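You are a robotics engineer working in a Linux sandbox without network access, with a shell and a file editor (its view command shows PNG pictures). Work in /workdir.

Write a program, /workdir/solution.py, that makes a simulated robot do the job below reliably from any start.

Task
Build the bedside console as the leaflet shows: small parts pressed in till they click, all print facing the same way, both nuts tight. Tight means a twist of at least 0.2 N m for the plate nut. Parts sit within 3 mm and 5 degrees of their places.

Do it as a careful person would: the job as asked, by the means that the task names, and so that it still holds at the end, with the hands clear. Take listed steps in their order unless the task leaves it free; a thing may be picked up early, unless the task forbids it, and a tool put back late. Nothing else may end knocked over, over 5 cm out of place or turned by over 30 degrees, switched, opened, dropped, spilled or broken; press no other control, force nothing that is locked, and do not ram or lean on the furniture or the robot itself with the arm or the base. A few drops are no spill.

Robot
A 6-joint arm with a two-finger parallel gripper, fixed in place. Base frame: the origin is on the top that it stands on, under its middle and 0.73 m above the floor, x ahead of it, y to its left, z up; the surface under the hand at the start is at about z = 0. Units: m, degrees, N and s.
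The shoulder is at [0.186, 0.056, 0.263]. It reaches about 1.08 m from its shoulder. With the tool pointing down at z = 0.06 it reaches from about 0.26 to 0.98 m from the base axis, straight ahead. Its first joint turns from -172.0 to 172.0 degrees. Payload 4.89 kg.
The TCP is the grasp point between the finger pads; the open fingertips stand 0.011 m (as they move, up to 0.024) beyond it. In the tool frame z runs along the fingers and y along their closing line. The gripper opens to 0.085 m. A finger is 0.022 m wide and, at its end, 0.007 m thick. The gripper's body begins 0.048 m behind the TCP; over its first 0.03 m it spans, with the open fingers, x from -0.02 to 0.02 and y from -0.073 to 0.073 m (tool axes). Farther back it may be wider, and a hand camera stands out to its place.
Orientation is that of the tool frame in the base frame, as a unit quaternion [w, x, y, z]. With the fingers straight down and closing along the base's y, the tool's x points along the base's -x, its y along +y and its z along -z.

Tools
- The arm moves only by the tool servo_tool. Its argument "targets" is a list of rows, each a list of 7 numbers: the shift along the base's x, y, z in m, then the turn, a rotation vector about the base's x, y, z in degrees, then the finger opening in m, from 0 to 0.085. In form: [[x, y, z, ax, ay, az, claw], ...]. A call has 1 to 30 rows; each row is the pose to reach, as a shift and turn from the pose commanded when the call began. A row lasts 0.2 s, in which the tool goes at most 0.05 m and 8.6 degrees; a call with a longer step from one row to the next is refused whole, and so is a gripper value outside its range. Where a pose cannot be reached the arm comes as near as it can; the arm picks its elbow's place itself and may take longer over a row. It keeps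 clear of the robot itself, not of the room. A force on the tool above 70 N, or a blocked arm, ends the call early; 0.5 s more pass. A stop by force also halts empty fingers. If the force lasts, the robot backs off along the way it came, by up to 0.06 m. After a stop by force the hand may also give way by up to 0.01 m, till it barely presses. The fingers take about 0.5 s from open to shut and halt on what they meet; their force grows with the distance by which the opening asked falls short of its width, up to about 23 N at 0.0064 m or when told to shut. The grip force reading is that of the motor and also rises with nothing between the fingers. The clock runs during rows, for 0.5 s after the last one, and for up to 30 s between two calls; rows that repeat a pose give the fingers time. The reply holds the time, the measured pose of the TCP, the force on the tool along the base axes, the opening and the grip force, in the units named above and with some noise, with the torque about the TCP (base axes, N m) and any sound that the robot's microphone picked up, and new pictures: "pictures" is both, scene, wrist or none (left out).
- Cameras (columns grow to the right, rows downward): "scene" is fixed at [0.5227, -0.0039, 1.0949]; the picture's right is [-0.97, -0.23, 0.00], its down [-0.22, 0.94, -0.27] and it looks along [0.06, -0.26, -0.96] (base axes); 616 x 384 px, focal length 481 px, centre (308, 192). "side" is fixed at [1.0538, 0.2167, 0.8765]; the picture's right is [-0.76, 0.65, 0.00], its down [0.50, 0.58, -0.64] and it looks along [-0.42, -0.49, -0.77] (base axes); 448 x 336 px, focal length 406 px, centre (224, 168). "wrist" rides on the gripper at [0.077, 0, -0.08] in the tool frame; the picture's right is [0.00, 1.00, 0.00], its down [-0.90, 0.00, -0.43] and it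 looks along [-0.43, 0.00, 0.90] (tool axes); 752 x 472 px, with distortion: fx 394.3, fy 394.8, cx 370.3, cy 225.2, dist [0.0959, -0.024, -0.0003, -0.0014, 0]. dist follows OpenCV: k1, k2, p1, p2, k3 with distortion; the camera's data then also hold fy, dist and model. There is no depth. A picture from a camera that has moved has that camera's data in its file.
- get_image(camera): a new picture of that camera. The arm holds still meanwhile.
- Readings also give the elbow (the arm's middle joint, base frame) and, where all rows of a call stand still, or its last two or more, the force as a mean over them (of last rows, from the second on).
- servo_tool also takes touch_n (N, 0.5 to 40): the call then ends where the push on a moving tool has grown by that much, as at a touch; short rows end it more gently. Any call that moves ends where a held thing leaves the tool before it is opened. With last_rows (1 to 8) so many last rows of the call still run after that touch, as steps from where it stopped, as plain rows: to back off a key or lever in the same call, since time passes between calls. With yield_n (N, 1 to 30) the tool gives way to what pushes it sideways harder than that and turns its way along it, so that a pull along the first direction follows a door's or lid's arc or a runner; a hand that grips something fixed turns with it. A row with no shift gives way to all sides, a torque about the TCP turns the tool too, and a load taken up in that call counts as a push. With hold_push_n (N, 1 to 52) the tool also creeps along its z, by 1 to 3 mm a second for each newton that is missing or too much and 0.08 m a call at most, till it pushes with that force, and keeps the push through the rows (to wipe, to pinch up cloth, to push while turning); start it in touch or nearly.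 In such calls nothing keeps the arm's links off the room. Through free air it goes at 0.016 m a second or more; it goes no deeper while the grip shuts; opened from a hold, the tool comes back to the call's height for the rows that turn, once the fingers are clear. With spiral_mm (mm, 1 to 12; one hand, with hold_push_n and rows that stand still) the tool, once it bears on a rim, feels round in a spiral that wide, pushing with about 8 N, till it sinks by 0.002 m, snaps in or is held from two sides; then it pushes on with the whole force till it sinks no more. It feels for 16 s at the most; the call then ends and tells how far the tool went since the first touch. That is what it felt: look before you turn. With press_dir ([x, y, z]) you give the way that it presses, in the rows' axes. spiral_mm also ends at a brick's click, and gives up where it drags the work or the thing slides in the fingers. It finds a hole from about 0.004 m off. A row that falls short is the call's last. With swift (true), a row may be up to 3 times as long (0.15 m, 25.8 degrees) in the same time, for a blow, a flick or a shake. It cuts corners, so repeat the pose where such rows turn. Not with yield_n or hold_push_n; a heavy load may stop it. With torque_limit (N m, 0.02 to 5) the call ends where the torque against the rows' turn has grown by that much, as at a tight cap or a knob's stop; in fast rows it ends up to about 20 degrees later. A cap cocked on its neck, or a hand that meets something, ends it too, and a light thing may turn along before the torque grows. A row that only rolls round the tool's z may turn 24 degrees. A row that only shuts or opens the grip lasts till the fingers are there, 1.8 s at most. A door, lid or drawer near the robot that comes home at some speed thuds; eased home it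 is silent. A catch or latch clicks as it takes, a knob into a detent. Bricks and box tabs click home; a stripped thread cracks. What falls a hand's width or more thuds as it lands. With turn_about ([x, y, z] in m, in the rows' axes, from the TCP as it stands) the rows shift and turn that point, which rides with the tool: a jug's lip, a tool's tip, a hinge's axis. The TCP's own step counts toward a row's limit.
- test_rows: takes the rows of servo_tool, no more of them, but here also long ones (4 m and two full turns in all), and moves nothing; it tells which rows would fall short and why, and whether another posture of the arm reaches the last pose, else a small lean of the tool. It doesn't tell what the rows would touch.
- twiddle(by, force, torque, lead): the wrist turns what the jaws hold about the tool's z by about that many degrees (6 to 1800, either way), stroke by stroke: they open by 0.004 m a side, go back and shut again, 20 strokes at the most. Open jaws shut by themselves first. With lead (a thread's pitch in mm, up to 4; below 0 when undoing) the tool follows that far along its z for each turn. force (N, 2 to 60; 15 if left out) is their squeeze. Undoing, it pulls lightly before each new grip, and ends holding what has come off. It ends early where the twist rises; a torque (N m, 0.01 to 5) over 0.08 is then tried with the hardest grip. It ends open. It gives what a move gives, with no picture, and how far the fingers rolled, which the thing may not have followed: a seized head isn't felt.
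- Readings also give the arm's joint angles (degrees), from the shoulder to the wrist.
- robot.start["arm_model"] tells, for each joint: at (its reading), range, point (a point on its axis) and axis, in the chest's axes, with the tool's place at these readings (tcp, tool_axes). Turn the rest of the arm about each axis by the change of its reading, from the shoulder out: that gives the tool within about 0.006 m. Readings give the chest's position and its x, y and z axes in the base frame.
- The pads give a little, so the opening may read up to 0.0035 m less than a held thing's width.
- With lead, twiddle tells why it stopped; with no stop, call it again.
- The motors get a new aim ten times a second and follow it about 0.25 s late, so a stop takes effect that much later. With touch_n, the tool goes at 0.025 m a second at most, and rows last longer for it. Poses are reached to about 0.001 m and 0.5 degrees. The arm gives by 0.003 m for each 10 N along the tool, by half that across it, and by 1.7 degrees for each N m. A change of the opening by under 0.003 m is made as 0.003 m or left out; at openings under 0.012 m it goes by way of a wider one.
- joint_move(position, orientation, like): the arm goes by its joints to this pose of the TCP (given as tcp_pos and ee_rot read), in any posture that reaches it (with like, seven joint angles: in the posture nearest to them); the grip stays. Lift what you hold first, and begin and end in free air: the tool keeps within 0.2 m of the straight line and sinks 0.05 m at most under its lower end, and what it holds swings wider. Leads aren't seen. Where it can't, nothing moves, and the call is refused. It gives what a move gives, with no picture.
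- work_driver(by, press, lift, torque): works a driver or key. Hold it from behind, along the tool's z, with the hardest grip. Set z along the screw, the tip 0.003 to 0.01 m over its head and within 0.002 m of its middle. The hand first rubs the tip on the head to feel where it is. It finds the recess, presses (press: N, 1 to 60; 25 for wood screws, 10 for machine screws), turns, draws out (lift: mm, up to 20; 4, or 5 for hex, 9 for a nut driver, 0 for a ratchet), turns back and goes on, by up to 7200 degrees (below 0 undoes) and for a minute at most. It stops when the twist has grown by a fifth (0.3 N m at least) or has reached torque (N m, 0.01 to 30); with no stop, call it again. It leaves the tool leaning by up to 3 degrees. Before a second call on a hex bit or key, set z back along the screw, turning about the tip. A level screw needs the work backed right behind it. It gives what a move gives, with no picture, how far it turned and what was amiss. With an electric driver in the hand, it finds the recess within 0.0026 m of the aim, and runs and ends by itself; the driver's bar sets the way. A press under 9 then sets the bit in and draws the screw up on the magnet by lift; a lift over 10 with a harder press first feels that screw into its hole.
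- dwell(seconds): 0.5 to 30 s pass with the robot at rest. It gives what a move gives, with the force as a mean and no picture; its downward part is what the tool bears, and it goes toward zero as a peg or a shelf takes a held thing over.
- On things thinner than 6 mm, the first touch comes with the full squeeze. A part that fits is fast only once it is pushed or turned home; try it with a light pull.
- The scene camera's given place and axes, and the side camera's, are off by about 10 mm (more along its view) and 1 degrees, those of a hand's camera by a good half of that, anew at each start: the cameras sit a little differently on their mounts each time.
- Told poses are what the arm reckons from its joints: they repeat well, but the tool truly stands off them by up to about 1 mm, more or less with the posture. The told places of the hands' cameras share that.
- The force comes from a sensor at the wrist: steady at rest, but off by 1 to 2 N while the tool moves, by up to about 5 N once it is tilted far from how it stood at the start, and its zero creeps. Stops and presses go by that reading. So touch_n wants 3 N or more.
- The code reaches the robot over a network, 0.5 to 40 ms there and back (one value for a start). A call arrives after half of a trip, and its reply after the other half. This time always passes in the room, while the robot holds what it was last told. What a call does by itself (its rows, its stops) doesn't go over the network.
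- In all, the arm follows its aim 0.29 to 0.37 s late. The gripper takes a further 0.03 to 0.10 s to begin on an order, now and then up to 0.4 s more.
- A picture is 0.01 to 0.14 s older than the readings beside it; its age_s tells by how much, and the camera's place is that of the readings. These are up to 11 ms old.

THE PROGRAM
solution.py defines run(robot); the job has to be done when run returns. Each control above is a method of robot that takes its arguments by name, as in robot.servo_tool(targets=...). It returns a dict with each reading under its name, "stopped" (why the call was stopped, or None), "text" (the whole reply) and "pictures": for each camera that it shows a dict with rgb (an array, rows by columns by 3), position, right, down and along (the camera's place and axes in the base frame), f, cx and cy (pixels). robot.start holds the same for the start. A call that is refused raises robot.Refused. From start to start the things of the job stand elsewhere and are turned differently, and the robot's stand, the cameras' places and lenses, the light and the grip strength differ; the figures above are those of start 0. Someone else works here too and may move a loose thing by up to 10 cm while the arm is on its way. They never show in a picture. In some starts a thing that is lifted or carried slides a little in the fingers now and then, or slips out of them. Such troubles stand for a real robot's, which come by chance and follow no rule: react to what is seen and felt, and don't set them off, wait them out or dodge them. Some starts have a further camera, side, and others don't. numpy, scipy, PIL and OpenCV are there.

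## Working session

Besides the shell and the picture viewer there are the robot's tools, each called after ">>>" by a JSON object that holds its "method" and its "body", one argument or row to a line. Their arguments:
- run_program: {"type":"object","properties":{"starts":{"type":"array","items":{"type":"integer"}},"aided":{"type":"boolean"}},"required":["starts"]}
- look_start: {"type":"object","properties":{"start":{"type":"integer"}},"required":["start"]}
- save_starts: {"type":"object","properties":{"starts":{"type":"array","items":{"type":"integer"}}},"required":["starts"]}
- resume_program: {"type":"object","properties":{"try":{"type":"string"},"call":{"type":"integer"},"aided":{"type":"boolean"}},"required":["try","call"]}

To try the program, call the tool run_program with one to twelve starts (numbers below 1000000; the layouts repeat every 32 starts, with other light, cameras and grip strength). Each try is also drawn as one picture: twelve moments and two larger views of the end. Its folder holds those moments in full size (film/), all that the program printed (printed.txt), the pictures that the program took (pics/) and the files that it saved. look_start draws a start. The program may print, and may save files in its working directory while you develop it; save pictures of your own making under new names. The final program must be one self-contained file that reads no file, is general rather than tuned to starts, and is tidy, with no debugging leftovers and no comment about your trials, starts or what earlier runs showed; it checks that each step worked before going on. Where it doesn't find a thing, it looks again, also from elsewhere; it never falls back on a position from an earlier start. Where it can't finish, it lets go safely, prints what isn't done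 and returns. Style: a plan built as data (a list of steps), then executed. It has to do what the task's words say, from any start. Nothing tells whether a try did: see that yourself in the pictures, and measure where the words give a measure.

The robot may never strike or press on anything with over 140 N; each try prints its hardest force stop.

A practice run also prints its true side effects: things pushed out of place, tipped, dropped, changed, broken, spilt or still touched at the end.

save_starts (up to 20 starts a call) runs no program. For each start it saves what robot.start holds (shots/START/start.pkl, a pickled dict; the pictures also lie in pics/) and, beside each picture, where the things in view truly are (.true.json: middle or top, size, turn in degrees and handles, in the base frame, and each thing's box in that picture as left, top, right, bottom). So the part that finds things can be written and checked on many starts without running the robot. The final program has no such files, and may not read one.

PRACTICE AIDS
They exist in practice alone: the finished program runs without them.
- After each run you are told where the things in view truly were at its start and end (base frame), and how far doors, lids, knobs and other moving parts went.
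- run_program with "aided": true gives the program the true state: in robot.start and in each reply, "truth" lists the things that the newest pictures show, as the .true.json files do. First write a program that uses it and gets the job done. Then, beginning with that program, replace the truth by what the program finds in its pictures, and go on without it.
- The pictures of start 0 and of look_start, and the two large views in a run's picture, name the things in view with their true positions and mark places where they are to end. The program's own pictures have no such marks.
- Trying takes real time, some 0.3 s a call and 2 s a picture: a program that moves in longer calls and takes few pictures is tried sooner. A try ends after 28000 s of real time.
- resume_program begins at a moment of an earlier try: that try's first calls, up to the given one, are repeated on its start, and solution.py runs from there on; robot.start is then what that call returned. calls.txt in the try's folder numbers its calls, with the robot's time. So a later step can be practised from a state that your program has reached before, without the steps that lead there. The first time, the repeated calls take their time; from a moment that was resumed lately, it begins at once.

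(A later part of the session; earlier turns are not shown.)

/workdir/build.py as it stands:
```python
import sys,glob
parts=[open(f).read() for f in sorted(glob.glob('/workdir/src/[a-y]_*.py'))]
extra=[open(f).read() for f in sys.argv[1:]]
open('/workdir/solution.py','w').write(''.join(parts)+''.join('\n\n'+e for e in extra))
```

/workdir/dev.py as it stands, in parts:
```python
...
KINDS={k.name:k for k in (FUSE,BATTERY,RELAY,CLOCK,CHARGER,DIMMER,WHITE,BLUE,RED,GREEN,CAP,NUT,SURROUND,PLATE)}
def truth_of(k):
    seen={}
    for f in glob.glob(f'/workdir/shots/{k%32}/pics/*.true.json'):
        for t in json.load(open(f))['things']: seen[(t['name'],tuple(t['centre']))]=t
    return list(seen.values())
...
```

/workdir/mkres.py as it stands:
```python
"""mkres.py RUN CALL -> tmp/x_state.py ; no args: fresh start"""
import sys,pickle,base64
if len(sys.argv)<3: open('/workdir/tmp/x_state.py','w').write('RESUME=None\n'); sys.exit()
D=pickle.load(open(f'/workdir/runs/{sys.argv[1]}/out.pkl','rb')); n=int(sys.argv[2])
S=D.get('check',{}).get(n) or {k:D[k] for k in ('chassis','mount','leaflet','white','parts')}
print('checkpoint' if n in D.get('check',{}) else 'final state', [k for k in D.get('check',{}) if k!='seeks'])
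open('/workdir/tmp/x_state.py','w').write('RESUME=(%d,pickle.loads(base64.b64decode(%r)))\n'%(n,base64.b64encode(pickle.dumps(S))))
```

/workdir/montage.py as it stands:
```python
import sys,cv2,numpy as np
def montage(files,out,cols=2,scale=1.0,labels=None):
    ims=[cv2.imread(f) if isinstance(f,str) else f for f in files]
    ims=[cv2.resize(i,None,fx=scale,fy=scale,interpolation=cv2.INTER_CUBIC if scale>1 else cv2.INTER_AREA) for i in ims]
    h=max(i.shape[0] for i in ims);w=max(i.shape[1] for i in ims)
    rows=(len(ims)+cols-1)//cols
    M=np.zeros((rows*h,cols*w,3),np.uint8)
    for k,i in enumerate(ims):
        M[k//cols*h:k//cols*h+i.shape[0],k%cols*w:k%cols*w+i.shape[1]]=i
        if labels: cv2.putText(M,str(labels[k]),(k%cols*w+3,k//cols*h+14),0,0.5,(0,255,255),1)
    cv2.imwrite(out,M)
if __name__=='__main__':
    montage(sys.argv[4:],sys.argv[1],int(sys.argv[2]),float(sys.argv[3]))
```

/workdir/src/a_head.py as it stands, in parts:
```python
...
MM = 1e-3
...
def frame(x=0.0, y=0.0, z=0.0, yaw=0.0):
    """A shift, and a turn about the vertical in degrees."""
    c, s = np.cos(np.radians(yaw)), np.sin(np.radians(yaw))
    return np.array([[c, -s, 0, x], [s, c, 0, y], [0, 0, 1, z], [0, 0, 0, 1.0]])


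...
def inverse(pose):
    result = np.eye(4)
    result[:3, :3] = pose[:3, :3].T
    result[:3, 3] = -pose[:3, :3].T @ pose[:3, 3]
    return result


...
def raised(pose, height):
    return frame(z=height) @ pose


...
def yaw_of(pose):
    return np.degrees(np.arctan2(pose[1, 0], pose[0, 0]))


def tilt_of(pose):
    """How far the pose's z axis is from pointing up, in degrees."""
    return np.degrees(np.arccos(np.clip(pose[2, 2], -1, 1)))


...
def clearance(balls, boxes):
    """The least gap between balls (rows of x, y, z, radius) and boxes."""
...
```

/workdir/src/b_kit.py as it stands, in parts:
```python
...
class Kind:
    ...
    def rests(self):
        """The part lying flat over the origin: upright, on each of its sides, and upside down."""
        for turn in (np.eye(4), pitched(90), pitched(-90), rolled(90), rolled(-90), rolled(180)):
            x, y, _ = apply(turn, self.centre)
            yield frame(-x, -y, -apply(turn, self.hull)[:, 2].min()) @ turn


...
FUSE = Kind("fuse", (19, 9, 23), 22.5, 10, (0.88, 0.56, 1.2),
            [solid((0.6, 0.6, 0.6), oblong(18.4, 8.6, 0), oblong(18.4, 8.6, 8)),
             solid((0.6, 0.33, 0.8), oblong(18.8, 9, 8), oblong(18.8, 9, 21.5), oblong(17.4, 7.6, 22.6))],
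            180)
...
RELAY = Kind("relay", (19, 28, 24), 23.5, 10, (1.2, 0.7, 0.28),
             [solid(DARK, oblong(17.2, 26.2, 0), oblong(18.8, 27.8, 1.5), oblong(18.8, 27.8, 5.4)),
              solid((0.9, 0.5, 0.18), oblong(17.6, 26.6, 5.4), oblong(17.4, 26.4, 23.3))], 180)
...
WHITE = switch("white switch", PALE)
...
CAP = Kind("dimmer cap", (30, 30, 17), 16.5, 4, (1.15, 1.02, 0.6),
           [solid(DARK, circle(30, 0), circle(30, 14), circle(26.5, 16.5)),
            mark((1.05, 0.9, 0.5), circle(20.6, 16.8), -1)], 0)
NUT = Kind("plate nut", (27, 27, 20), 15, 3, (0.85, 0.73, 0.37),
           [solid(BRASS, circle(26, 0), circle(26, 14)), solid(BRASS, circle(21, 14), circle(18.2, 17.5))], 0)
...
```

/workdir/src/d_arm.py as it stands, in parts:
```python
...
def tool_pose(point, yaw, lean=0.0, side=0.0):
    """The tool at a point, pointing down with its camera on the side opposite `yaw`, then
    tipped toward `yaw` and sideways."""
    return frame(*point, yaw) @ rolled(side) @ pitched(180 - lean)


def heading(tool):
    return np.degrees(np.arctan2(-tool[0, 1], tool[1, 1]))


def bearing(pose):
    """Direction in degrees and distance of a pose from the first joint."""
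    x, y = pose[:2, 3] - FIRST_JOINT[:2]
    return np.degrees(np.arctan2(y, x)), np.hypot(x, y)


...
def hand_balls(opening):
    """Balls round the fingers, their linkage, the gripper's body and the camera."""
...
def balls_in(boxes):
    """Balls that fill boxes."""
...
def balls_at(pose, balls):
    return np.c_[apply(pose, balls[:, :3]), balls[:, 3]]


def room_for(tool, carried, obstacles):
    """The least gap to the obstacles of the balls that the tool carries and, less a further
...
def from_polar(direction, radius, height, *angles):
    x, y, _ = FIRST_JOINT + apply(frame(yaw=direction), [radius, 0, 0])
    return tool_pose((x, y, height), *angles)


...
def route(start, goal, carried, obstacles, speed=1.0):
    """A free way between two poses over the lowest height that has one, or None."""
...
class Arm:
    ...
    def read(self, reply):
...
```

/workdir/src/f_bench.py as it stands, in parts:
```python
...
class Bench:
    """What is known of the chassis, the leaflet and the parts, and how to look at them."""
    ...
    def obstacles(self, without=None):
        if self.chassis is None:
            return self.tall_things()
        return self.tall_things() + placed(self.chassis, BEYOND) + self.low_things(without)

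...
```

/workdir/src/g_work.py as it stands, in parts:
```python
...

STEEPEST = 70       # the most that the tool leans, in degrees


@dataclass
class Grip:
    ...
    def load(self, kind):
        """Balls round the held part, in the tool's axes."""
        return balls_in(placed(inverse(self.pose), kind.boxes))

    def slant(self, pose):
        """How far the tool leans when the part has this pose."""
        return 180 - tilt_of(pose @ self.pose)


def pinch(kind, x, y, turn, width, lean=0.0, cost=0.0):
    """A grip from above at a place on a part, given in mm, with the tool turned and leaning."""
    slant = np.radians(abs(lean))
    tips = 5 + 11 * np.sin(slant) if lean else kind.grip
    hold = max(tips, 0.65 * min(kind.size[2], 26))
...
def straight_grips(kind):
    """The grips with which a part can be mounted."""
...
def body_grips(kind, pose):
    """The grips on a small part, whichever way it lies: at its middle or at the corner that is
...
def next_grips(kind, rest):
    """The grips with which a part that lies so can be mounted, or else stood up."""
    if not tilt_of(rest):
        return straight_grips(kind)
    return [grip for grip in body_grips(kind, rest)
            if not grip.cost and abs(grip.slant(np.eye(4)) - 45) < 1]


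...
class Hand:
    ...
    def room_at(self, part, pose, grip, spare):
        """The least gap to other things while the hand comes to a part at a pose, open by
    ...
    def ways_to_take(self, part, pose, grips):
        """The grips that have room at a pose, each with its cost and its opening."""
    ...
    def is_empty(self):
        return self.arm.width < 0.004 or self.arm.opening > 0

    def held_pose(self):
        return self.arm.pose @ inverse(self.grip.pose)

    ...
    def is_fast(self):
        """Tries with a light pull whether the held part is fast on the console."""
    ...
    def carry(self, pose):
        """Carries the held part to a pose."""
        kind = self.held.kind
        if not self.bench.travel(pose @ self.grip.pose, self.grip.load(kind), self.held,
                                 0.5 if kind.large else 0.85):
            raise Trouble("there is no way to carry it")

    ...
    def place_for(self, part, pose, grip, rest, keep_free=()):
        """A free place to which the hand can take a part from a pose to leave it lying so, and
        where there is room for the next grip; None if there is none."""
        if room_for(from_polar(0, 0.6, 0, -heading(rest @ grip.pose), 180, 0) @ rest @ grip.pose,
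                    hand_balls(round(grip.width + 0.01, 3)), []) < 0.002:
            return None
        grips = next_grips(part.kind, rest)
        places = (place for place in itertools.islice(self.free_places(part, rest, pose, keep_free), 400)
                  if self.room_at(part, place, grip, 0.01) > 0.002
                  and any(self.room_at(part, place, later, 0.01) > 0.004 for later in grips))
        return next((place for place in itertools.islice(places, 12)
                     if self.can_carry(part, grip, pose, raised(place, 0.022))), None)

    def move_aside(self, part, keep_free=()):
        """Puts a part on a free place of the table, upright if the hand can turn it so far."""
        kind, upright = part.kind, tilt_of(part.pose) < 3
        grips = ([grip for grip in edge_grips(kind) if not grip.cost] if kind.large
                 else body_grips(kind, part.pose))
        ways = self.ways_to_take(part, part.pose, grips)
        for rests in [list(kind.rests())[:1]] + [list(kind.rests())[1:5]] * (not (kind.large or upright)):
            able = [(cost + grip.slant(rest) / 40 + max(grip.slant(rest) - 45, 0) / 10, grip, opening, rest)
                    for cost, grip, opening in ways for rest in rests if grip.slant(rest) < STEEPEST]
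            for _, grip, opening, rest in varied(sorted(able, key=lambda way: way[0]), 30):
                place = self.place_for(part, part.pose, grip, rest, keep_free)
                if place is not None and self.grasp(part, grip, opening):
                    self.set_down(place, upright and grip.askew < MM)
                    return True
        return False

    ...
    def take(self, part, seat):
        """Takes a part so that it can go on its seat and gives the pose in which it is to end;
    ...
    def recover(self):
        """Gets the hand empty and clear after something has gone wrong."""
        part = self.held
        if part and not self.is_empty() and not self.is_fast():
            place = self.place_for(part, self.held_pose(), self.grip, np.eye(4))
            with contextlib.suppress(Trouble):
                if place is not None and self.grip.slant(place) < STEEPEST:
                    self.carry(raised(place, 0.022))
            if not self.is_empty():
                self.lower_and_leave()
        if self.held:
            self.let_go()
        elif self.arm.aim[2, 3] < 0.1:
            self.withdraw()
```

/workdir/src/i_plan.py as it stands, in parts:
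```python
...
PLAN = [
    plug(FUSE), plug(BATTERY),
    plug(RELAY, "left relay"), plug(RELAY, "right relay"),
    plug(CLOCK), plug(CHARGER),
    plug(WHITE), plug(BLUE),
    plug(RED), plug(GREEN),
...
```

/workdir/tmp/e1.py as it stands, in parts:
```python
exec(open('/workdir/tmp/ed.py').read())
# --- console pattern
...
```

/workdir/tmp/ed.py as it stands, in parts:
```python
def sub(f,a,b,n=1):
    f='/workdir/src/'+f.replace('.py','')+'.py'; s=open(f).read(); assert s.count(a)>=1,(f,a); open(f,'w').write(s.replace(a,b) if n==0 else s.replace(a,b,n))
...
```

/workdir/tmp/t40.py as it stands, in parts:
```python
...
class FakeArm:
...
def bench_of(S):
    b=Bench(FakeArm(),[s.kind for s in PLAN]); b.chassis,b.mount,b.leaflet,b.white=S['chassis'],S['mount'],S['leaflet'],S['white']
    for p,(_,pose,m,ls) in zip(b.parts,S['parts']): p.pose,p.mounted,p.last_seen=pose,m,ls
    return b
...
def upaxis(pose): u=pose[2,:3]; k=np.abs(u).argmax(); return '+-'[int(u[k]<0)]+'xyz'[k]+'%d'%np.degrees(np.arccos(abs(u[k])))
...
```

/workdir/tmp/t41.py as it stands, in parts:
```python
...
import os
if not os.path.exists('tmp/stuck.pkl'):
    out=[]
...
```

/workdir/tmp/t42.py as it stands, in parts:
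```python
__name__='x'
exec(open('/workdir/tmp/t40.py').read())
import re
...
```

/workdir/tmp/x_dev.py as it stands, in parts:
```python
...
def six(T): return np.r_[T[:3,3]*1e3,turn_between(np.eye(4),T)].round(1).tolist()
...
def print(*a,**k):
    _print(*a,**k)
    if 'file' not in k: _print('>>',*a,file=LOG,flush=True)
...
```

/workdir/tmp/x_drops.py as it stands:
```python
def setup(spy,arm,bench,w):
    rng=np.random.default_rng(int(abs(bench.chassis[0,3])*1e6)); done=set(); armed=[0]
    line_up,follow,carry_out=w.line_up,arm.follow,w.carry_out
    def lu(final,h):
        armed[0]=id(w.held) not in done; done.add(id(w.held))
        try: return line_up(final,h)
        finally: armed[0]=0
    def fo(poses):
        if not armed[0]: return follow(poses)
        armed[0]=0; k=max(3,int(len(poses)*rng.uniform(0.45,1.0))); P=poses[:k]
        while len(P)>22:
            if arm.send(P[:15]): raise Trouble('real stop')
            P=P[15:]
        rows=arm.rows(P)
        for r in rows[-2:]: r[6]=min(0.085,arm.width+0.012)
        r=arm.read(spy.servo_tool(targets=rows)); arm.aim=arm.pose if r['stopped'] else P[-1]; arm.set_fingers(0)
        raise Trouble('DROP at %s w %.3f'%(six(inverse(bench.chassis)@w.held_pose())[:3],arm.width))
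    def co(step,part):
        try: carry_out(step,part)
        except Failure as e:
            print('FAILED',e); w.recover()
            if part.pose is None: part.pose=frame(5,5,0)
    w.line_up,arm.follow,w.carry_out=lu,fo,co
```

```bash
cd /workdir && cat > tmp/e2.py <<'E'
exec(open('/workdir/tmp/ed.py').read())
sub('src/g_work.py','''        if room_for(from_polar(0, 0.6, 0, -heading(rest @ grip.pose), 180, 0) @ rest @ grip.pose,
                    hand_balls(round(grip.width + 0.01, 3)), []) < 0.002:
            return None
''','''        on_bare_table = frame(0.66, yaw=-heading(rest @ grip.pose)) @ rest @ grip.pose
        if room_for(on_bare_table, hand_balls(round(grip.width + 0.01, 3)), []) < 0.002:
            return None
''')
E
cat tmp/ed.py; python3 tmp/e2.py; cat > tmp/t43.py <<'E'
__name__='x'
exec(open('/workdir/tmp/t40.py').read())
class Sim(Fitter):
    def grasp(s,part,grip,opening):
        tool=part.pose@grip.pose; start=raised(s.bench.chassis,0.15); start=tool_pose(start[:3,3],bearing(start)[0])
        if route(start,tool@frame(z=-0.08),hand_balls(0.05),s.bench.obstacles()) is None: s.note.append('noway'); return False
        s.held,s.grip=part,grip; s.note.append('%s %d/%d%s'%(part.kind.name[-5:],grip.slant(part.pose)+.5,(opening-grip.width)*1e3+.5,'K' if grip.askew>1e-3 else '')); return True
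    def set_down(s,pose,c=0): s.held.pose=pose; s.note.append('->%s@%d'%(upaxis(pose),s.grip.slant(pose)))
def chain(b,p):
    w=Sim(b.arm,b); w.note=[]; step=PLAN[b.parts.index(p)]; t=time.time()
    try:
        for _ in range(6):
            if w.take(p,b.chassis@step.seat) is not None: w.note.append('OK'); break
    except Trouble as e: w.note.append('FAIL')
    return ' '.join(w.note)+' %.0fs'%(time.time()-t)
if len(sys.argv)<2:
  for run,n,S,i in pickle.load(open('tmp/stuck.pkl','rb')):
    b=bench_of(S); p=b.parts[i]; print(run,n,p.kind.name,upaxis(p.pose),six(inverse(b.chassis)@p.pose)[:3],chain(b,p),flush=True)
  for kind in KINDS.values():
    if not kind.large: print(kind.name,[len(next_grips(kind,r)) for r in kind.rests()])
E
python3 tmp/t43.py
```

```text
def sub(f,a,b,n=1):
    f='/workdir/src/'+f.replace('.py','')+'.py'; s=open(f).read(); assert s.count(a)>=1,(f,a); open(f,'w').write(s.replace(a,b) if n==0 else s.replace(a,b,n))
def cut(f,a,b,new):
    f='/workdir/src/'+f.replace('.py','')+'.py'; s=open(f).read(); i=s.index(a); j=s.index(b,i) if b else len(s); open(f,'w').write(s[:i]+new+s[j:])
027_start2 290 block battery +x0 [-153.55  112.68   23.  ] ttery 0/16 ->+x0@0 ttery 45/16 ->+z0@45 ttery 0/16 OK 4s
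027_start2 1466 blue switch -x0 [-24.24 104.22  11.  ] FAIL 50s
027_start27 284 block battery +x0 [-322.23 -183.4    23.  ] ttery 0/16 ->+x0@0 ttery 45/16 ->+z0@45 ttery 0/16 OK 3s
027_start27 2137 plate nut +x30 [  6.24 121.82  13.82] FAIL 16s
027_start2 2475 plate nut +z0 [  8.03 127.29   0.  ] e nut 0/16 OK 0s
fuse [4, 2, 2, 2, 2, 0]
block battery [4, 2, 2, 2, 2, 0]
relay [4, 2, 2, 2, 2, 0]
clock module [4, 2, 2, 2, 2, 0]
charging module [4, 2, 2, 2, 2, 0]
dimmer module [4, 2, 2, 2, 2, 0]
white switch [4, 2, 2, 2, 2, 0]
blue switch [4, 2, 2, 2, 2, 0]
red switch [4, 2, 2, 2, 2, 0]
green switch [4, 2, 2, 2, 2, 0]
dimmer cap [18, 2, 2, 2, 2, 0]
plate nut [18, 2, 2, 2, 2, 0]Traceback (most recent call last):
  File "/workdir/tmp/e2.py", line 2, in <module>
    sub('src/g_work.py','''        if room_for(from_polar(0, 0.6, 0, -heading(rest @ grip.pose), 180, 0) @ rest @ grip.pose,
    ~~~^^^^^^^^^^^^^^^^^^^^^^^^^^^^^^^^^^^^^^^^^^^^^^^^^^^^^^^^^^^^^^^^^^^^^^^^^^^^^^^^^^^^^^^^^^^^^^^^^^^^^^^^^^^^^^^^^^^^^
                        hand_balls(round(grip.width + 0.01, 3)), []) < 0.002:
                        ^^^^^^^^^^^^^^^^^^^^^^^^^^^^^^^^^^^^^^^^^^^^^^^^^^^^^
    ...<3 lines>...
                return None
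                ^^^^^^^^^^^
    ''')
    ^^^^
  File "<string>", line 2, in sub
FileNotFoundError: [Errno 2] No such file or directory: '/workdir/src/src/g_work.py'
```

```bash
cd /workdir && timeout 560 python3 tmp/t26.py 2>&1 | tail -40
```

```text
0 3s ery27/16; nut18/16
1 4s use27/16; ery18/16; nut9/16
2 4s ery9/16; nut27/16
3 2s ule0/10; tch36/16
4 3s use9/16
5 4s ery9/16; nut9/16
6 5s ate45/16; nut9/16; nut18/16
7 3s ery9/16; lay0/6
8 5s use27/16; tch0/16; cap9/16
9 4s ery18/16; tch9/16; nut18/16
10 4s use18/16; ery36/16; ule18/16; tch18/16
11 2s use9/16
12 4s lay0/10; nut18/16
13 5s ery18/16; nut9/16; nut9/16
14 6s lay45/16K; ule0/10; tch18/16; nut9/16; nut9/16
15 5s ule0/16; tch0/16; ate15/16,slid70; cap18/16
16 3s use27/16K; ery27/16; tch45/16
17 4s use9/16; ery36/16; nut9/16
18 5s und30/16,slid70; nut9/16; nut18/16
19 4s ery36/16; nut9/16
20 3s use36/16; ery18/16; lay0/6; und0/16,slid30
21 5s use18/16; ery36/16K; tch18/16; nut9/16
22 5s ule0/16; nut9/16
23 3s use36/16; nut9/16
24 6s ery9/16; lay9/16; nut9/16
25 2s ate0/16,slid30
26 5s ule9/16; ate15/16,slid70; nut9/16
27 2s 
28 5s use9/16; nut18/16; nut9/16
29 7s use27/16; tch18/16; cap9/16; nut9/16; nut9/16
30 4s use36/16K; ery27/16; lay9/16
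31 6s lay0/16; tch0/10; ate15/16,slid49; nut27/16; nut18/16
```

```bash
cd /workdir && sed -i "s#'src/g_work.py'#'g_work'#" tmp/e2.py && python3 tmp/e2.py && cat > tmp/t44.py <<'E'
import sys; sys.argv.append('x')
exec(open('/workdir/tmp/t43.py').read())
for run,n,S,i in pickle.load(open('tmp/stuck.pkl','rb')):
    if n not in (1466,2137): continue
    b=bench_of(S); p=b.parts[i]; w=Sim(b.arm,b); w.note=[]; kind=p.kind
    print(run,n,kind.name,six(inverse(b.chassis)@p.pose),'r',bearing(p.pose),'chassis',six(b.chassis),'leaflet',six(inverse(b.chassis)@b.leaflet))
    G=body_grips(kind,p.pose); ways=w.ways_to_take(p,p.pose,G); print(len(G),len(ways))
    R=sorted(((w.room_at(p,p.pose,g,0.006),round(g.slant(p.pose)),round(g.width,3),g.cost) for g in G),reverse=True)[:5]; print(R)
    for c,g,o in ways[:12]:
        tool=p.pose@g.pose; start=raised(b.chassis,0.15); start=tool_pose(start[:3,3],bearing(start)[0])
        print(round(c,2),round(g.slant(p.pose)),round(g.width,3),g.cost,[round(g.slant(r)) for r in kind.rests()],[w.place_for(p,p.pose,g,r) is not None for r in list(kind.rests())[:5] if g.slant(r)<STEEPEST],route(start,tool@frame(z=-0.08),hand_balls(0.05),b.obstacles()) is not None)
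    print(chain(b,p))
E
python3 tmp/t44.py
```

```text
027_start2 1466 blue switch [-24.24 104.22  11.   -85.74  56.93  85.74] r (np.float64(-30.541664387414794), np.float64(0.6551411751829157)) chassis [ 600.07 -228.69   -0.26    0.      0.    179.97] leaflet [-14. 205.   0.   0.   0.   0.]
1200 522
[(np.float64(0.016237148274080716), 0, np.float64(0.036), np.float64(1.2)), (np.float64(0.016237148274080716), 0, np.float64(0.036), np.float64(1.2)), (np.float64(0.016133963584258552), 9, np.float64(0.043), np.float64(2.2)), (np.float64(0.016133963584258552), 9, np.float64(0.043), np.float64(2.2)), (np.float64(0.015270481607411021), 0, np.float64(0.054), np.float64(4.2))]
0.0 0 0.036 0.0 [90, 0, 180, 90, 90, 90] [False] True
0.0 0 0.036 0.0 [90, 0, 180, 90, 90, 90] [False] True
0.23 9 0.036 0.0 [99, 9, 171, 90, 90, 81] [False] True
0.23 9 0.036 0.0 [81, 9, 171, 90, 90, 99] [False] True
0.23 9 0.036 0.0 [81, 9, 171, 90, 90, 99] [False] True
0.23 9 0.036 0.0 [99, 9, 171, 90, 90, 81] [False] True
0.4 0 0.036 0.4 [90, 0, 180, 90, 90, 90] [False] True
0.4 0 0.036 0.4 [90, 0, 180, 90, 90, 90] [False] True
0.6 0 0.036 0.6 [90, 0, 180, 90, 90, 90] [False] True
0.6 0 0.036 0.6 [90, 0, 180, 90, 90, 90] [False] True
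0.63 9 0.036 0.4 [99, 9, 171, 90, 90, 81] [False] True
0.63 9 0.036 0.4 [81, 9, 171, 90, 90, 99] [False] True
FAIL 48s
027_start27 2137 plate nut [  6.24 121.82  13.82  38.39 -81.6   -7.63] r (np.float64(6.405192942888681), np.float64(0.5780614041804306)) chassis [ 552.65  154.96   -1.18    0.      0.   -134.95] leaflet [  2. 205.   0.   0.   0.   0.]
240 98
[(np.float64(0.014337396966071924), 0, np.float64(0.025), np.float64(2.2)), (np.float64(0.014337396966071924), 0, np.float64(0.025), np.float64(2.2)), (np.float64(0.014337396966071924), 0, np.float64(0.025), np.float64(1.4)), (np.float64(0.014337396966071924), 0, np.float64(0.025), np.float64(1.4)), (np.float64(0.013046146719517497), 9, np.float64(0.025), np.float64(2.2))]
0.59 0 0.027 0.4 [90, 150, 30, 60, 120, 90] [False, False] True
0.59 0 0.027 0.4 [90, 150, 30, 60, 120, 90] [False, False] True
0.63 9 0.027 0.4 [99, 149, 31, 60, 120, 81] [False, False] True
0.63 9 0.027 0.4 [99, 149, 31, 60, 120, 81] [False, False] True
0.85 18 0.027 0.4 [108, 145, 35, 62, 118, 72] [False, False] True
0.85 18 0.027 0.4 [108, 145, 35, 62, 118, 72] [False, False] True
1.0 0 0.025 1.0 [90, 150, 30, 60, 120, 90] [False, False] True
1.0 0 0.025 1.0 [90, 150, 30, 60, 120, 90] [False, False] True
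1.08 27 0.027 0.4 [117, 140, 40, 64, 116, 63] [False, False] True
1.08 27 0.027 0.4 [117, 140, 40, 64, 116, 63] [False, False] True
1.1 18 0.027 0.0 [108, 145, 35, 62, 118, 72] [False, False] True
1.1 18 0.027 0.0 [108, 145, 35, 62, 118, 72] [False, False] True
FAIL 18s
```

```bash
cd /workdir && cat > tmp/e2.py <<'E'
exec(open('/workdir/tmp/ed.py').read())
sub('g_work','''    return [grip for grip in body_grips(kind, rest)
            if not grip.cost and abs(grip.slant(np.eye(4)) - 45) < 1]''','''    return [grip for grip in body_grips(kind, rest)
            if grip.cost < 0.7 and abs(grip.slant(np.eye(4)) - 45) < 1]''')
E
python3 tmp/e2.py; python3 tmp/t43.py; cat > tmp/t45.py <<'E'
import sys; args=sys.argv[1:]; sys.argv.append('x')
exec(open('/workdir/tmp/t43.py').read())
CH=pickle.load(open('tmp/chposes.pkl','rb'))
def layout(k):
    b=Bench(FakeArm(),[s.kind for s in PLAN]); x,y,a=CH[k]; b.chassis=frame(x,y,0,np.degrees(a)); T=truth_of(k)
    L=[t for t in T if t['name']=='leaflet']; b.leaflet=frame(*L[0]['centre'][:2],0,yaw_of(b.chassis))@frame(y=-0.066) if L else b.chassis@frame(y=0.232)
    for p in b.parts:
        c=[t for t in T if t['name']==p.kind.name]
        if c: p.pose=frame(*c[0]['centre'][:2],0,c[0]['yaw']); T.remove(c[0])
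    return b
def case(seed):
    rng=np.random.default_rng(seed); b=layout(int(rng.integers(32))); i=int(rng.choice([0,1,2,3,4,5,6,7,8,9,10,13,14,15])); p=b.parts[i]
    for s,q in list(zip(PLAN,b.parts))[:i]: q.pose,q.mounted=b.chassis@s.seat,True
    r=int(rng.integers(6)); rest=list(p.kind.rests())[r]
    while True:
        p.pose=b.chassis@frame(rng.uniform(-.35,.35),rng.uniform(-.3,.2),0,rng.uniform(0,360))@rest
        if clearance(balls_at(p.pose,balls_in(p.kind.boxes)),b.obstacles(p))>0.002 and bearing(p.pose)[1]>0.2: return b,p
if args:
  for seed in range(int(args[0]),int(args[1])):
    b,p=case(seed); at=p.pose; c=chain(b,p)
    if 'OK' not in c or c.count('->')>2 or int(c.split()[-1][:-1])>10: print(seed,p.kind.name,upaxis(at),six(inverse(b.chassis)@at)[:2].round(),'r%.2f'%bearing(at)[1],c,flush=True)
E
(timeout 500 python3 tmp/t45.py 0 80 > tmp/o1.txt 2>&1 &) ; timeout 500 python3 tmp/t45.py 80 160 > tmp/o2.txt 2>&1; sleep 20; cat tmp/o1.txt tmp/o2.txt
```

```text
027_start2 290 block battery +x0 [-153.55  112.68   23.  ] ttery 0/16 ->+x0@0 ttery 45/16 ->+z0@45 ttery 0/16 OK 3s
027_start2 1466 blue switch -x0 [-24.24 104.22  11.  ] witch 0/16 ->-x0@0 witch 45/16 ->+z0@45 witch 0/16 OK 3s
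027_start27 284 block battery +x0 [-322.23 -183.4    23.  ] ttery 0/16 ->+x0@0 ttery 45/16 ->+z0@45 ttery 0/16 OK 3s
027_start27 2137 plate nut +x30 [  6.24 121.82  13.82] e nut 0/16 ->+x0@30 e nut 0/16 ->+x0@0 e nut 0/16 ->+x0@0 e nut 0/16 ->+x0@0 e nut 0/16 ->+x0@0 e nut 0/16 ->+x0@0 28s
027_start2 2475 plate nut +z0 [  8.03 127.29   0.  ] e nut 0/16 OK 0s
fuse [4, 6, 6, 6, 6, 0]
block battery [4, 6, 6, 6, 6, 0]
relay [4, 6, 6, 6, 6, 0]
clock module [4, 6, 6, 6, 6, 0]
charging module [4, 6, 6, 6, 6, 0]
dimmer module [4, 6, 6, 6, 6, 0]
white switch [4, 6, 6, 6, 6, 0]
blue switch [4, 6, 6, 6, 6, 0]
red switch [4, 6, 6, 6, 6, 0]
green switch [4, 6, 6, 6, 6, 0]
dimmer cap [18, 6, 6, 6, 6, 0]
plate nut [18, 6, 6, 6, 6, 0]
29 fuse +y0 [   5. -160.] r0.50 witch 0/16 ->+z0@0 fuse 36/6 ->+z0@54 fuse 0/16 OK 63s
43 green switch +x0 [-350.  111.] r1.00 FAIL 1s
127 fuse +y0 [-151.  150.] r0.83 odule 0/16 ->+z0@0 fuse 36/6 ->+z0@54 fuse 0/16 OK 52s
```

```bash
cd /workdir && pgrep -f t45; cat tmp/o1.txt; cat > tmp/t44.py <<'E'
import sys; sys.argv=sys.argv[:1]
exec(open('/workdir/tmp/t45.py').read())
def diag(b,p):
    w=Sim(b.arm,b); w.note=[]; kind=p.kind
    G=body_grips(kind,p.pose); ways=w.ways_to_take(p,p.pose,G); print(kind.name,upaxis(p.pose),len(G),len(ways))
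    up=np.eye(4)
    for c,g,o in sorted([x for x in ways if x[1].slant(up)<STEEPEST],key=lambda x:x[0]+x[1].slant(up)/40+max(x[1].slant(up)-45,0)/10)[:8]:
        t=frame(0.66, yaw=-heading(up @ g.pose)) @ up @ g.pose
        print('  ',round(c,2),round(g.slant(p.pose)),round(g.slant(up)),round(g.width,3),g.cost,'bare',round(room_for(t,hand_balls(round(g.width+.01,3)),[])*1e3,1),w.place_for(p,p.pose,g,up) is not None)
run,n,S,i=pickle.load(open('tmp/stuck.pkl','rb'))[3]
b=bench_of(S); p=b.parts[i]; w=Sim(b.arm,b); w.note=[]
for _ in range(2): w.take(p,b.chassis@PLAN[i].seat)
diag(b,p)
diag(*case(29))
print(chain(*case(29)))
E
python3 tmp/t44.py
```

```text
6387
6389
29 fuse +y0 [   5. -160.] r0.50 witch 0/16 ->+z0@0 fuse 36/6 ->+z0@54 fuse 0/16 OK 63s
43 green switch +x0 [-350.  111.] r1.00 FAIL 1s
plate nut +x0 240 107
   1.53 45 45 0.027 0.4 bare 3.2 False
   1.53 45 45 0.027 0.4 bare 3.2 False
   1.83 54 36 0.027 0.4 bare 4.5 False
   1.68 45 45 0.027 0.0 bare -0.4 False
   1.68 45 45 0.027 0.0 bare -0.4 False
   2.02 54 36 0.027 0.0 bare 0.5 False
   2.28 45 45 0.027 0.6 bare 2.6 False
   2.28 45 45 0.027 0.6 bare 2.6 False
fuse +y0 1200 278
witch 0/16 ->+z0@0 fuse 36/6 ->+z0@54 fuse 0/16 OK 70s
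```

```bash
cd /workdir && pkill -f t45; cat > tmp/e2.py <<'E'
exec(open('/workdir/tmp/ed.py').read())
sub('g_work','''            if grip.cost < 0.7 and abs(grip.slant(np.eye(4)) - 45) < 1]''','''            if grip.cost < 1.3 and grip.askew < 0.02 and abs(grip.slant(np.eye(4)) - 49) < 6]''')
sub('g_work','''                  if self.room_at(part, place, grip, 0.01) > 0.002
                  and any(self.room_at(part, place, later, 0.01) > 0.004 for later in grips))''','''                  if self.room_at(part, raised(place, 0.003), grip, 0.01) > 0.002
                  and any(self.room_at(part, raised(place, 0.003), later, 0.01) > 0.004 for later in grips))''')
E
python3 tmp/e2.py; cat > tmp/t46.py <<'E'
exec(open('/workdir/dev.py').read())
for kind in KINDS.values():
    if kind.large: continue
    print(kind.name)
    for r in list(kind.rests())[1:5]:
        out=[]
        for g in next_grips(kind,r):
            t=frame(0.66, yaw=-heading(r @ g.pose)) @ r @ g.pose; t2=frame(0.66, yaw=-heading(g.pose)) @ g.pose
            out.append('%d/%d c%.1f k%d %.0f/%.0f'%(g.slant(r)+.5,g.slant(np.eye(4))+.5,g.cost,g.askew*1e3,room_for(t,hand_balls(round(g.width,3)),[])*1e3,room_for(t2,hand_balls(round(g.width,3)),[])*1e3))
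        print('   ',sorted(set(out))) if kind in (FUSE,NUT,WHITE,CAP,RELAY) else 0
E
python3 tmp/t46.py
```

```text
fuse
    ['36/54 c0.0 k0 2/-12', '36/54 c0.0 k0 2/2', '36/54 c0.4 k0 6/-9', '36/54 c0.4 k0 6/5', '36/54 c0.6 k0 4/-8', '36/54 c0.6 k0 4/6', '36/54 c1.2 k0 8/-5', '36/54 c1.2 k0 8/9', '36/55 c1.0 k4 2/-12', '36/55 c1.0 k4 2/0', '45/45 c0.0 k0 1/3', '45/45 c0.4 k0 4/6', '45/45 c0.6 k0 3/7', '45/45 c1.2 k0 7/10', '45/46 c1.0 k4 1/1']
    ['36/54 c0.0 k0 2/-12', '36/54 c0.0 k0 2/2', '36/54 c0.4 k0 6/-9', '36/54 c0.4 k0 6/5', '36/54 c0.6 k0 4/-8', '36/54 c0.6 k0 4/6', '36/54 c1.2 k0 8/-5', '36/54 c1.2 k0 8/9', '36/55 c1.0 k4 2/-12', '36/55 c1.0 k4 2/0', '45/45 c0.0 k0 1/3', '45/45 c0.4 k0 4/6', '45/45 c0.6 k0 3/7', '45/45 c1.2 k0 7/10', '45/46 c1.0 k4 1/1']
    ['36/54 c0.0 k0 -3/-12', '36/54 c0.0 k0 -3/2', '36/54 c0.4 k0 1/-9', '36/54 c0.4 k0 1/5', '36/54 c0.6 k0 -3/-8', '36/54 c0.6 k0 -3/6', '36/54 c1.2 k0 1/-5', '36/54 c1.2 k0 1/9', '36/55 c1.0 k4 -3/-1', '36/55 c1.0 k4 -3/-12', '45/45 c0.0 k0 -4/3', '45/45 c0.4 k0 -1/6', '45/45 c0.6 k0 -4/7', '45/45 c1.2 k0 -1/10', '45/46 c1.0 k4 -4/-0']
    ['36/54 c0.0 k0 -3/-12', '36/54 c0.0 k0 -3/2', '36/54 c0.4 k0 1/-9', '36/54 c0.4 k0 1/5', '36/54 c0.6 k0 -3/-8', '36/54 c0.6 k0 -3/6', '36/54 c1.2 k0 1/-5', '36/54 c1.2 k0 1/9', '36/55 c1.0 k4 -3/-1', '36/55 c1.0 k4 -3/-12', '45/45 c0.0 k0 -4/3', '45/45 c0.4 k0 -1/6', '45/45 c0.6 k0 -4/7', '45/45 c1.2 k0 -1/10', '45/46 c1.0 k4 -4/-0']
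block battery
relay
    ['36/54 c0.0 k0 2/-12', '36/54 c0.0 k0 2/3', '36/54 c0.4 k0 6/-9', '36/54 c0.4 k0 6/6', '36/54 c0.6 k0 4/-7', '36/54 c0.6 k0 4/7', '36/54 c1.2 k0 8/-4', '36/54 c1.2 k0 8/10', '36/55 c1.0 k4 2/-1', '36/55 c1.0 k4 2/-12', '45/45 c0.0 k0 1/3', '45/45 c0.4 k0 4/7', '45/45 c0.6 k0 3/8', '45/45 c1.2 k0 7/11', '45/46 c1.0 k4 1/-0']
    ['36/54 c0.0 k0 2/-12', '36/54 c0.0 k0 2/3', '36/54 c0.4 k0 6/-9', '36/54 c0.4 k0 6/6', '36/54 c0.6 k0 4/-7', '36/54 c0.6 k0 4/7', '36/54 c1.2 k0 8/-4', '36/54 c1.2 k0 8/10', '36/55 c1.0 k4 2/-1', '36/55 c1.0 k4 2/-12', '45/45 c0.0 k0 1/3', '45/45 c0.4 k0 4/7', '45/45 c0.6 k0 3/8', '45/45 c1.2 k0 7/11', '45/46 c1.0 k4 1/-0']
    ['36/54 c0.0 k0 6/-12', '36/54 c0.0 k0 6/3', '36/54 c0.4 k0 10/-9', '36/54 c0.4 k0 10/6', '36/54 c0.6 k0 13/-7', '36/54 c0.6 k0 13/7', '36/54 c1.2 k0 17/-4', '36/54 c1.2 k0 17/10', '36/55 c1.0 k4 6/-0', '36/55 c1.0 k4 6/-12', '45/45 c0.0 k0 5/3', '45/45 c0.4 k0 9/7', '45/45 c0.6 k0 12/8', '45/45 c1.2 k0 16/11', '45/46 c1.0 k4 5/0']
    ['36/54 c0.0 k0 6/-12', '36/54 c0.0 k0 6/3', '36/54 c0.4 k0 10/-9', '36/54 c0.4 k0 10/6', '36/54 c0.6 k0 13/-7', '36/54 c0.6 k0 13/7', '36/54 c1.2 k0 17/-4', '36/54 c1.2 k0 17/10', '36/55 c1.0 k4 6/-0', '36/55 c1.0 k4 6/-12', '45/45 c0.0 k0 5/3', '45/45 c0.4 k0 9/7', '45/45 c0.6 k0 12/8', '45/45 c1.2 k0 16/11', '45/46 c1.0 k4 5/0']
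clock module
charging module
dimmer module
white switch
    ['36/54 c0.0 k0 3/-8', '36/54 c0.0 k0 3/7', '36/54 c0.4 k0 7/-5', '36/54 c0.4 k0 7/10', '36/54 c0.6 k0 7/17', '36/54 c0.6 k0 7/2', '36/54 c1.2 k0 11/20', '36/54 c1.2 k0 11/5', '36/55 c1.0 k8 4/-8', '36/55 c1.0 k8 4/3', '45/45 c0.0 k0 2/8', '45/45 c0.4 k0 6/11', '45/45 c0.6 k0 6/17', '45/45 c1.2 k0 10/21', '45/46 c1.0 k8 3/4']
    ['36/54 c0.0 k0 3/-8', '36/54 c0.0 k0 3/7', '36/54 c0.4 k0 7/-5', '36/54 c0.4 k0 7/10', '36/54 c0.6 k0 7/17', '36/54 c0.6 k0 7/2', '36/54 c1.2 k0 11/20', '36/54 c1.2 k0 11/5', '36/55 c1.0 k8 4/-8', '36/55 c1.0 k8 4/3', '45/45 c0.0 k0 2/8', '45/45 c0.4 k0 6/11', '45/45 c0.6 k0 6/17', '45/45 c1.2 k0 10/21', '45/46 c1.0 k8 3/4']
    ['36/54 c0.0 k0 10/-7', '36/54 c0.0 k0 10/7', '36/54 c0.4 k0 14/-4', '36/54 c0.4 k0 14/10', '36/54 c0.6 k0 21/17', '36/54 c0.6 k0 21/2', '36/54 c1.2 k0 25/20', '36/54 c1.2 k0 25/5', '36/55 c1.0 k8 11/-7', '36/55 c1.0 k8 11/4', '45/45 c0.0 k0 9/8', '45/45 c0.4 k0 13/11', '45/45 c0.6 k0 20/17', '45/45 c1.2 k0 24/21', '45/46 c1.0 k8 10/5']
    ['36/54 c0.0 k0 10/-7', '36/54 c0.0 k0 10/7', '36/54 c0.4 k0 14/-4', '36/54 c0.4 k0 14/10', '36/54 c0.6 k0 21/17', '36/54 c0.6 k0 21/2', '36/54 c1.2 k0 25/20', '36/54 c1.2 k0 25/5', '36/55 c1.0 k8 11/-7', '36/55 c1.0 k8 11/4', '45/45 c0.0 k0 9/8', '45/45 c0.4 k0 13/11', '45/45 c0.6 k0 20/17', '45/45 c1.2 k0 24/21', '45/46 c1.0 k8 10/5']
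blue switch
red switch
green switch
dimmer cap
    ['36/54 c0.0 k0 7/-1', '36/54 c0.0 k0 7/-16', '36/54 c0.4 k0 11/-13', '36/54 c0.4 k0 11/2', '36/54 c0.6 k0 7/-13', '36/54 c0.6 k0 7/2', '36/54 c1.2 k0 11/-10', '36/54 c1.2 k0 11/5', '45/45 c0.0 k0 6/-0', '45/45 c0.4 k0 10/3', '45/45 c0.6 k0 6/3', '45/45 c1.2 k0 10/6']
    ['36/54 c0.0 k0 7/-1', '36/54 c0.0 k0 7/-16', '36/54 c0.4 k0 11/-13', '36/54 c0.4 k0 11/2', '36/54 c0.6 k0 7/-13', '36/54 c0.6 k0 7/2', '36/54 c1.2 k0 11/-10', '36/54 c1.2 k0 11/5', '45/45 c0.0 k0 6/-0', '45/45 c0.4 k0 10/3', '45/45 c0.6 k0 6/3', '45/45 c1.2 k0 10/6']
    ['36/54 c0.0 k0 7/-1', '36/54 c0.0 k0 7/-16', '36/54 c0.4 k0 11/-13', '36/54 c0.4 k0 11/2', '36/54 c0.6 k0 7/-13', '36/54 c0.6 k0 7/2', '36/54 c1.2 k0 11/-10', '36/54 c1.2 k0 11/5', '45/45 c0.0 k0 6/-0', '45/45 c0.4 k0 10/3', '45/45 c0.6 k0 6/3', '45/45 c1.2 k0 10/6']
    ['36/54 c0.0 k0 7/-1', '36/54 c0.0 k0 7/-16', '36/54 c0.4 k0 11/-13', '36/54 c0.4 k0 11/2', '36/54 c0.6 k0 7/-13', '36/54 c0.6 k0 7/2', '36/54 c1.2 k0 11/-10', '36/54 c1.2 k0 11/5', '45/45 c0.0 k0 6/-0', '45/45 c0.4 k0 10/3', '45/45 c0.6 k0 6/3', '45/45 c1.2 k0 10/6']
plate nut
    ['36/54 c0.0 k0 5/-16', '36/54 c0.0 k0 5/-2', '36/54 c0.4 k0 9/-13', '36/54 c0.4 k0 9/1', '36/54 c0.6 k0 5/-13', '36/54 c0.6 k0 5/1', '36/54 c1.2 k0 9/-10', '36/54 c1.2 k0 9/4', '45/45 c0.0 k0 4/-1', '45/45 c0.4 k0 8/2', '45/45 c0.6 k0 4/2', '45/45 c1.2 k0 8/5']
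    ['36/54 c0.0 k0 5/-16', '36/54 c0.0 k0 5/-2', '36/54 c0.4 k0 9/-13', '36/54 c0.4 k0 9/1', '36/54 c0.6 k0 5/-13', '36/54 c0.6 k0 5/1', '36/54 c1.2 k0 9/-10', '36/54 c1.2 k0 9/4', '45/45 c0.0 k0 4/-1', '45/45 c0.4 k0 8/2', '45/45 c0.6 k0 4/2', '45/45 c1.2 k0 8/5']
    ['36/54 c0.0 k0 5/-16', '36/54 c0.0 k0 5/-2', '36/54 c0.4 k0 9/-13', '36/54 c0.4 k0 9/1', '36/54 c0.6 k0 5/-13', '36/54 c0.6 k0 5/1', '36/54 c1.2 k0 9/-10', '36/54 c1.2 k0 9/4', '45/45 c0.0 k0 4/-1', '45/45 c0.4 k0 8/2', '45/45 c0.6 k0 4/2', '45/45 c1.2 k0 8/5']
    ['36/54 c0.0 k0 5/-16', '36/54 c0.0 k0 5/-2', '36/54 c0.4 k0 9/-13', '36/54 c0.4 k0 9/1', '36/54 c0.6 k0 5/-13', '36/54 c0.6 k0 5/1', '36/54 c1.2 k0 9/-10', '36/54 c1.2 k0 9/4', '45/45 c0.0 k0 4/-1', '45/45 c0.4 k0 8/2', '45/45 c0.6 k0 4/2', '45/45 c1.2 k0 8/5']
```

```bash
cd /workdir && cat > tmp/e2.py <<'E'
exec(open('/workdir/tmp/ed.py').read())
sub('g_work','''    return [grip for grip in body_grips(kind, rest)
            if grip.cost < 1.3 and grip.askew < 0.02 and abs(grip.slant(np.eye(4)) - 49) < 6]''','''    return [grip for grip in body_grips(kind, rest)
            if grip.askew < MM and 40 < grip.slant(UPRIGHT) < 60 and grip.suits(rest) and grip.suits(UPRIGHT)]''')
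sub('g_work','''        return 180 - tilt_of(pose @ self.pose)
''','''        return 180 - tilt_of(pose @ self.pose)

    def suits(self, rest):
        """Whether the hand keeps off the table when the part lies on it so."""
        balls = balls_at(rest @ self.pose, hand_balls(round(self.width, 3)))
        return self.slant(rest) < STEEPEST and (balls[:, 2] - balls[:, 3]).min() > -1.5 * MM
''')
sub('g_work','''STEEPEST = 70       # the most that the tool leans, in degrees
''','''STEEPEST = 70       # the most that the tool leans, in degrees
UPRIGHT = np.eye(4)
''')
sub('g_work','''        on_bare_table = frame(0.66, yaw=-heading(rest @ grip.pose)) @ rest @ grip.pose
        if room_for(on_bare_table, hand_balls(round(grip.width + 0.01, 3)), []) < 0.002:
            return None
''','')
sub('g_work','''for cost, grip, opening in ways for rest in rests if grip.slant(rest) < STEEPEST]''','''for cost, grip, opening in ways for rest in rests if grip.suits(rest)]''')
sub('g_work','''        for rests in [list(kind.rests())[:1]] + [list(kind.rests())[1:5]] * (not (kind.large or upright)):
''','''        on_a_side = [] if kind.large or upright else list(kind.rests())[1:5]
        for rests in ([UPRIGHT], on_a_side):
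''')
sub('g_work','''        if part and not self.is_empty() and not self.is_fast():
            place = self.place_for(part, self.held_pose(), self.grip, np.eye(4))
            with contextlib.suppress(Trouble):
                if place is not None and self.grip.slant(place) < STEEPEST:
                    self.carry(raised(place, 0.022))
''','''        if part and not self.is_empty() and not self.is_fast():
            place = self.place_for(part, self.held_pose(), self.grip, UPRIGHT)
            with contextlib.suppress(Trouble):
                if place is not None and self.grip.suits(UPRIGHT):
                    self.carry(raised(place, 0.022))
''')
E
python3 tmp/e2.py; python3 - <<'E'
exec(open('/workdir/dev.py').read())
for k in KINDS.values(): print(k.name, np.abs(next(k.rests())-np.eye(4)).max().round(5), [g.suits(UPRIGHT) for g in straight_grips(k)][:3], [len(next_grips(k,r)) for r in k.rests()] if not k.large else '')
E
python3 tmp/t43.py | head -5;  (timeout 400 python3 tmp/t45.py 0 100 > tmp/o1.txt 2>&1 &) ; timeout 400 python3 tmp/t45.py 100 200 > tmp/o2.txt 2>&1; sleep 20; cat tmp/o1.txt tmp/o2.txt
```

```text
fuse 0.0 [np.True_, np.True_, np.True_] [4, 12, 12, 2, 2, 0]
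block battery 0.0 [np.True_, np.True_, np.True_] [4, 9, 9, 9, 9, 0]
relay 0.0 [np.True_, np.True_, np.True_] [4, 12, 12, 12, 12, 0]
clock module 0.0 [np.True_, np.True_, np.True_] [4, 14, 14, 14, 14, 0]
charging module 0.0 [np.True_, np.True_, np.True_] [4, 14, 14, 14, 14, 0]
dimmer module 0.0 [np.True_, np.True_, np.True_] [4, 14, 14, 14, 14, 0]
white switch 0.0 [np.True_, np.True_, np.True_] [4, 14, 14, 14, 14, 0]
blue switch 0.0 [np.True_, np.True_, np.True_] [4, 14, 14, 14, 14, 0]
red switch 0.0 [np.True_, np.True_, np.True_] [4, 14, 14, 14, 14, 0]
green switch 0.0 [np.True_, np.True_, np.True_] [4, 14, 14, 14, 14, 0]
dimmer cap 0.0 [np.True_, np.True_, np.True_] [18, 9, 9, 9, 9, 0]
plate nut 0.0 [np.True_, np.True_, np.True_] [18, 9, 9, 9, 9, 0]
teak surround 0.0 [np.True_, np.True_, np.True_] 
face plate 0.0 [np.True_, np.True_] 
027_start2 290 block battery +x0 [-153.55  112.68   23.  ] ttery 0/16 ->+x0@0 ttery 45/16 ->+z0@45 ttery 0/16 OK 4s
027_start2 1466 blue switch -x0 [-24.24 104.22  11.  ] witch 0/16 ->-x0@0 witch 36/16 ->+z0@54 witch 0/16 OK 4s
027_start27 284 block battery +x0 [-322.23 -183.4    23.  ] ttery 0/16 ->+x0@0 ttery 45/16 ->+z0@45 ttery 0/16 OK 4s
027_start27 2137 plate nut +x30 [  6.24 121.82  13.82] e nut 0/16 ->+x0@30 e nut 36/16 ->+z0@54 e nut 0/16 OK 2s
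027_start2 2475 plate nut +z0 [  8.03 127.29   0.  ] e nut 0/16 OK 0s
29 fuse +y0 [   5. -160.] r0.50 witch 0/16 ->+z0@0 fuse 36/6 ->+z0@54 fuse 0/16 OK 73s
43 green switch +x0 [-350.  111.] r1.00 FAIL 1s
127 fuse +y0 [-151.  150.] r0.83 odule 0/16 ->+z0@0 fuse 36/6 ->+z0@54 fuse 0/16 OK 64sException ignored on flushing sys.stdout:
BrokenPipeError: [Errno 32] Broken pipe
```

```bash
cd /workdir && cat > tmp/e2.py <<'E'
exec(open('/workdir/tmp/ed.py').read())
sub('g_work','''later, 0.01) > 0.004 for later in grips))''','''later, 0.01) > 0.003 for later in grips))''')
E
python3 tmp/e2.py; python3 tmp/t45.py 29 30;  python3 tmp/t45.py 127 128; python3 mkres.py; python3 build.py tmp/x_dev.py tmp/x_state.py tmp/x_drops.py
```

```text
(no output)
```

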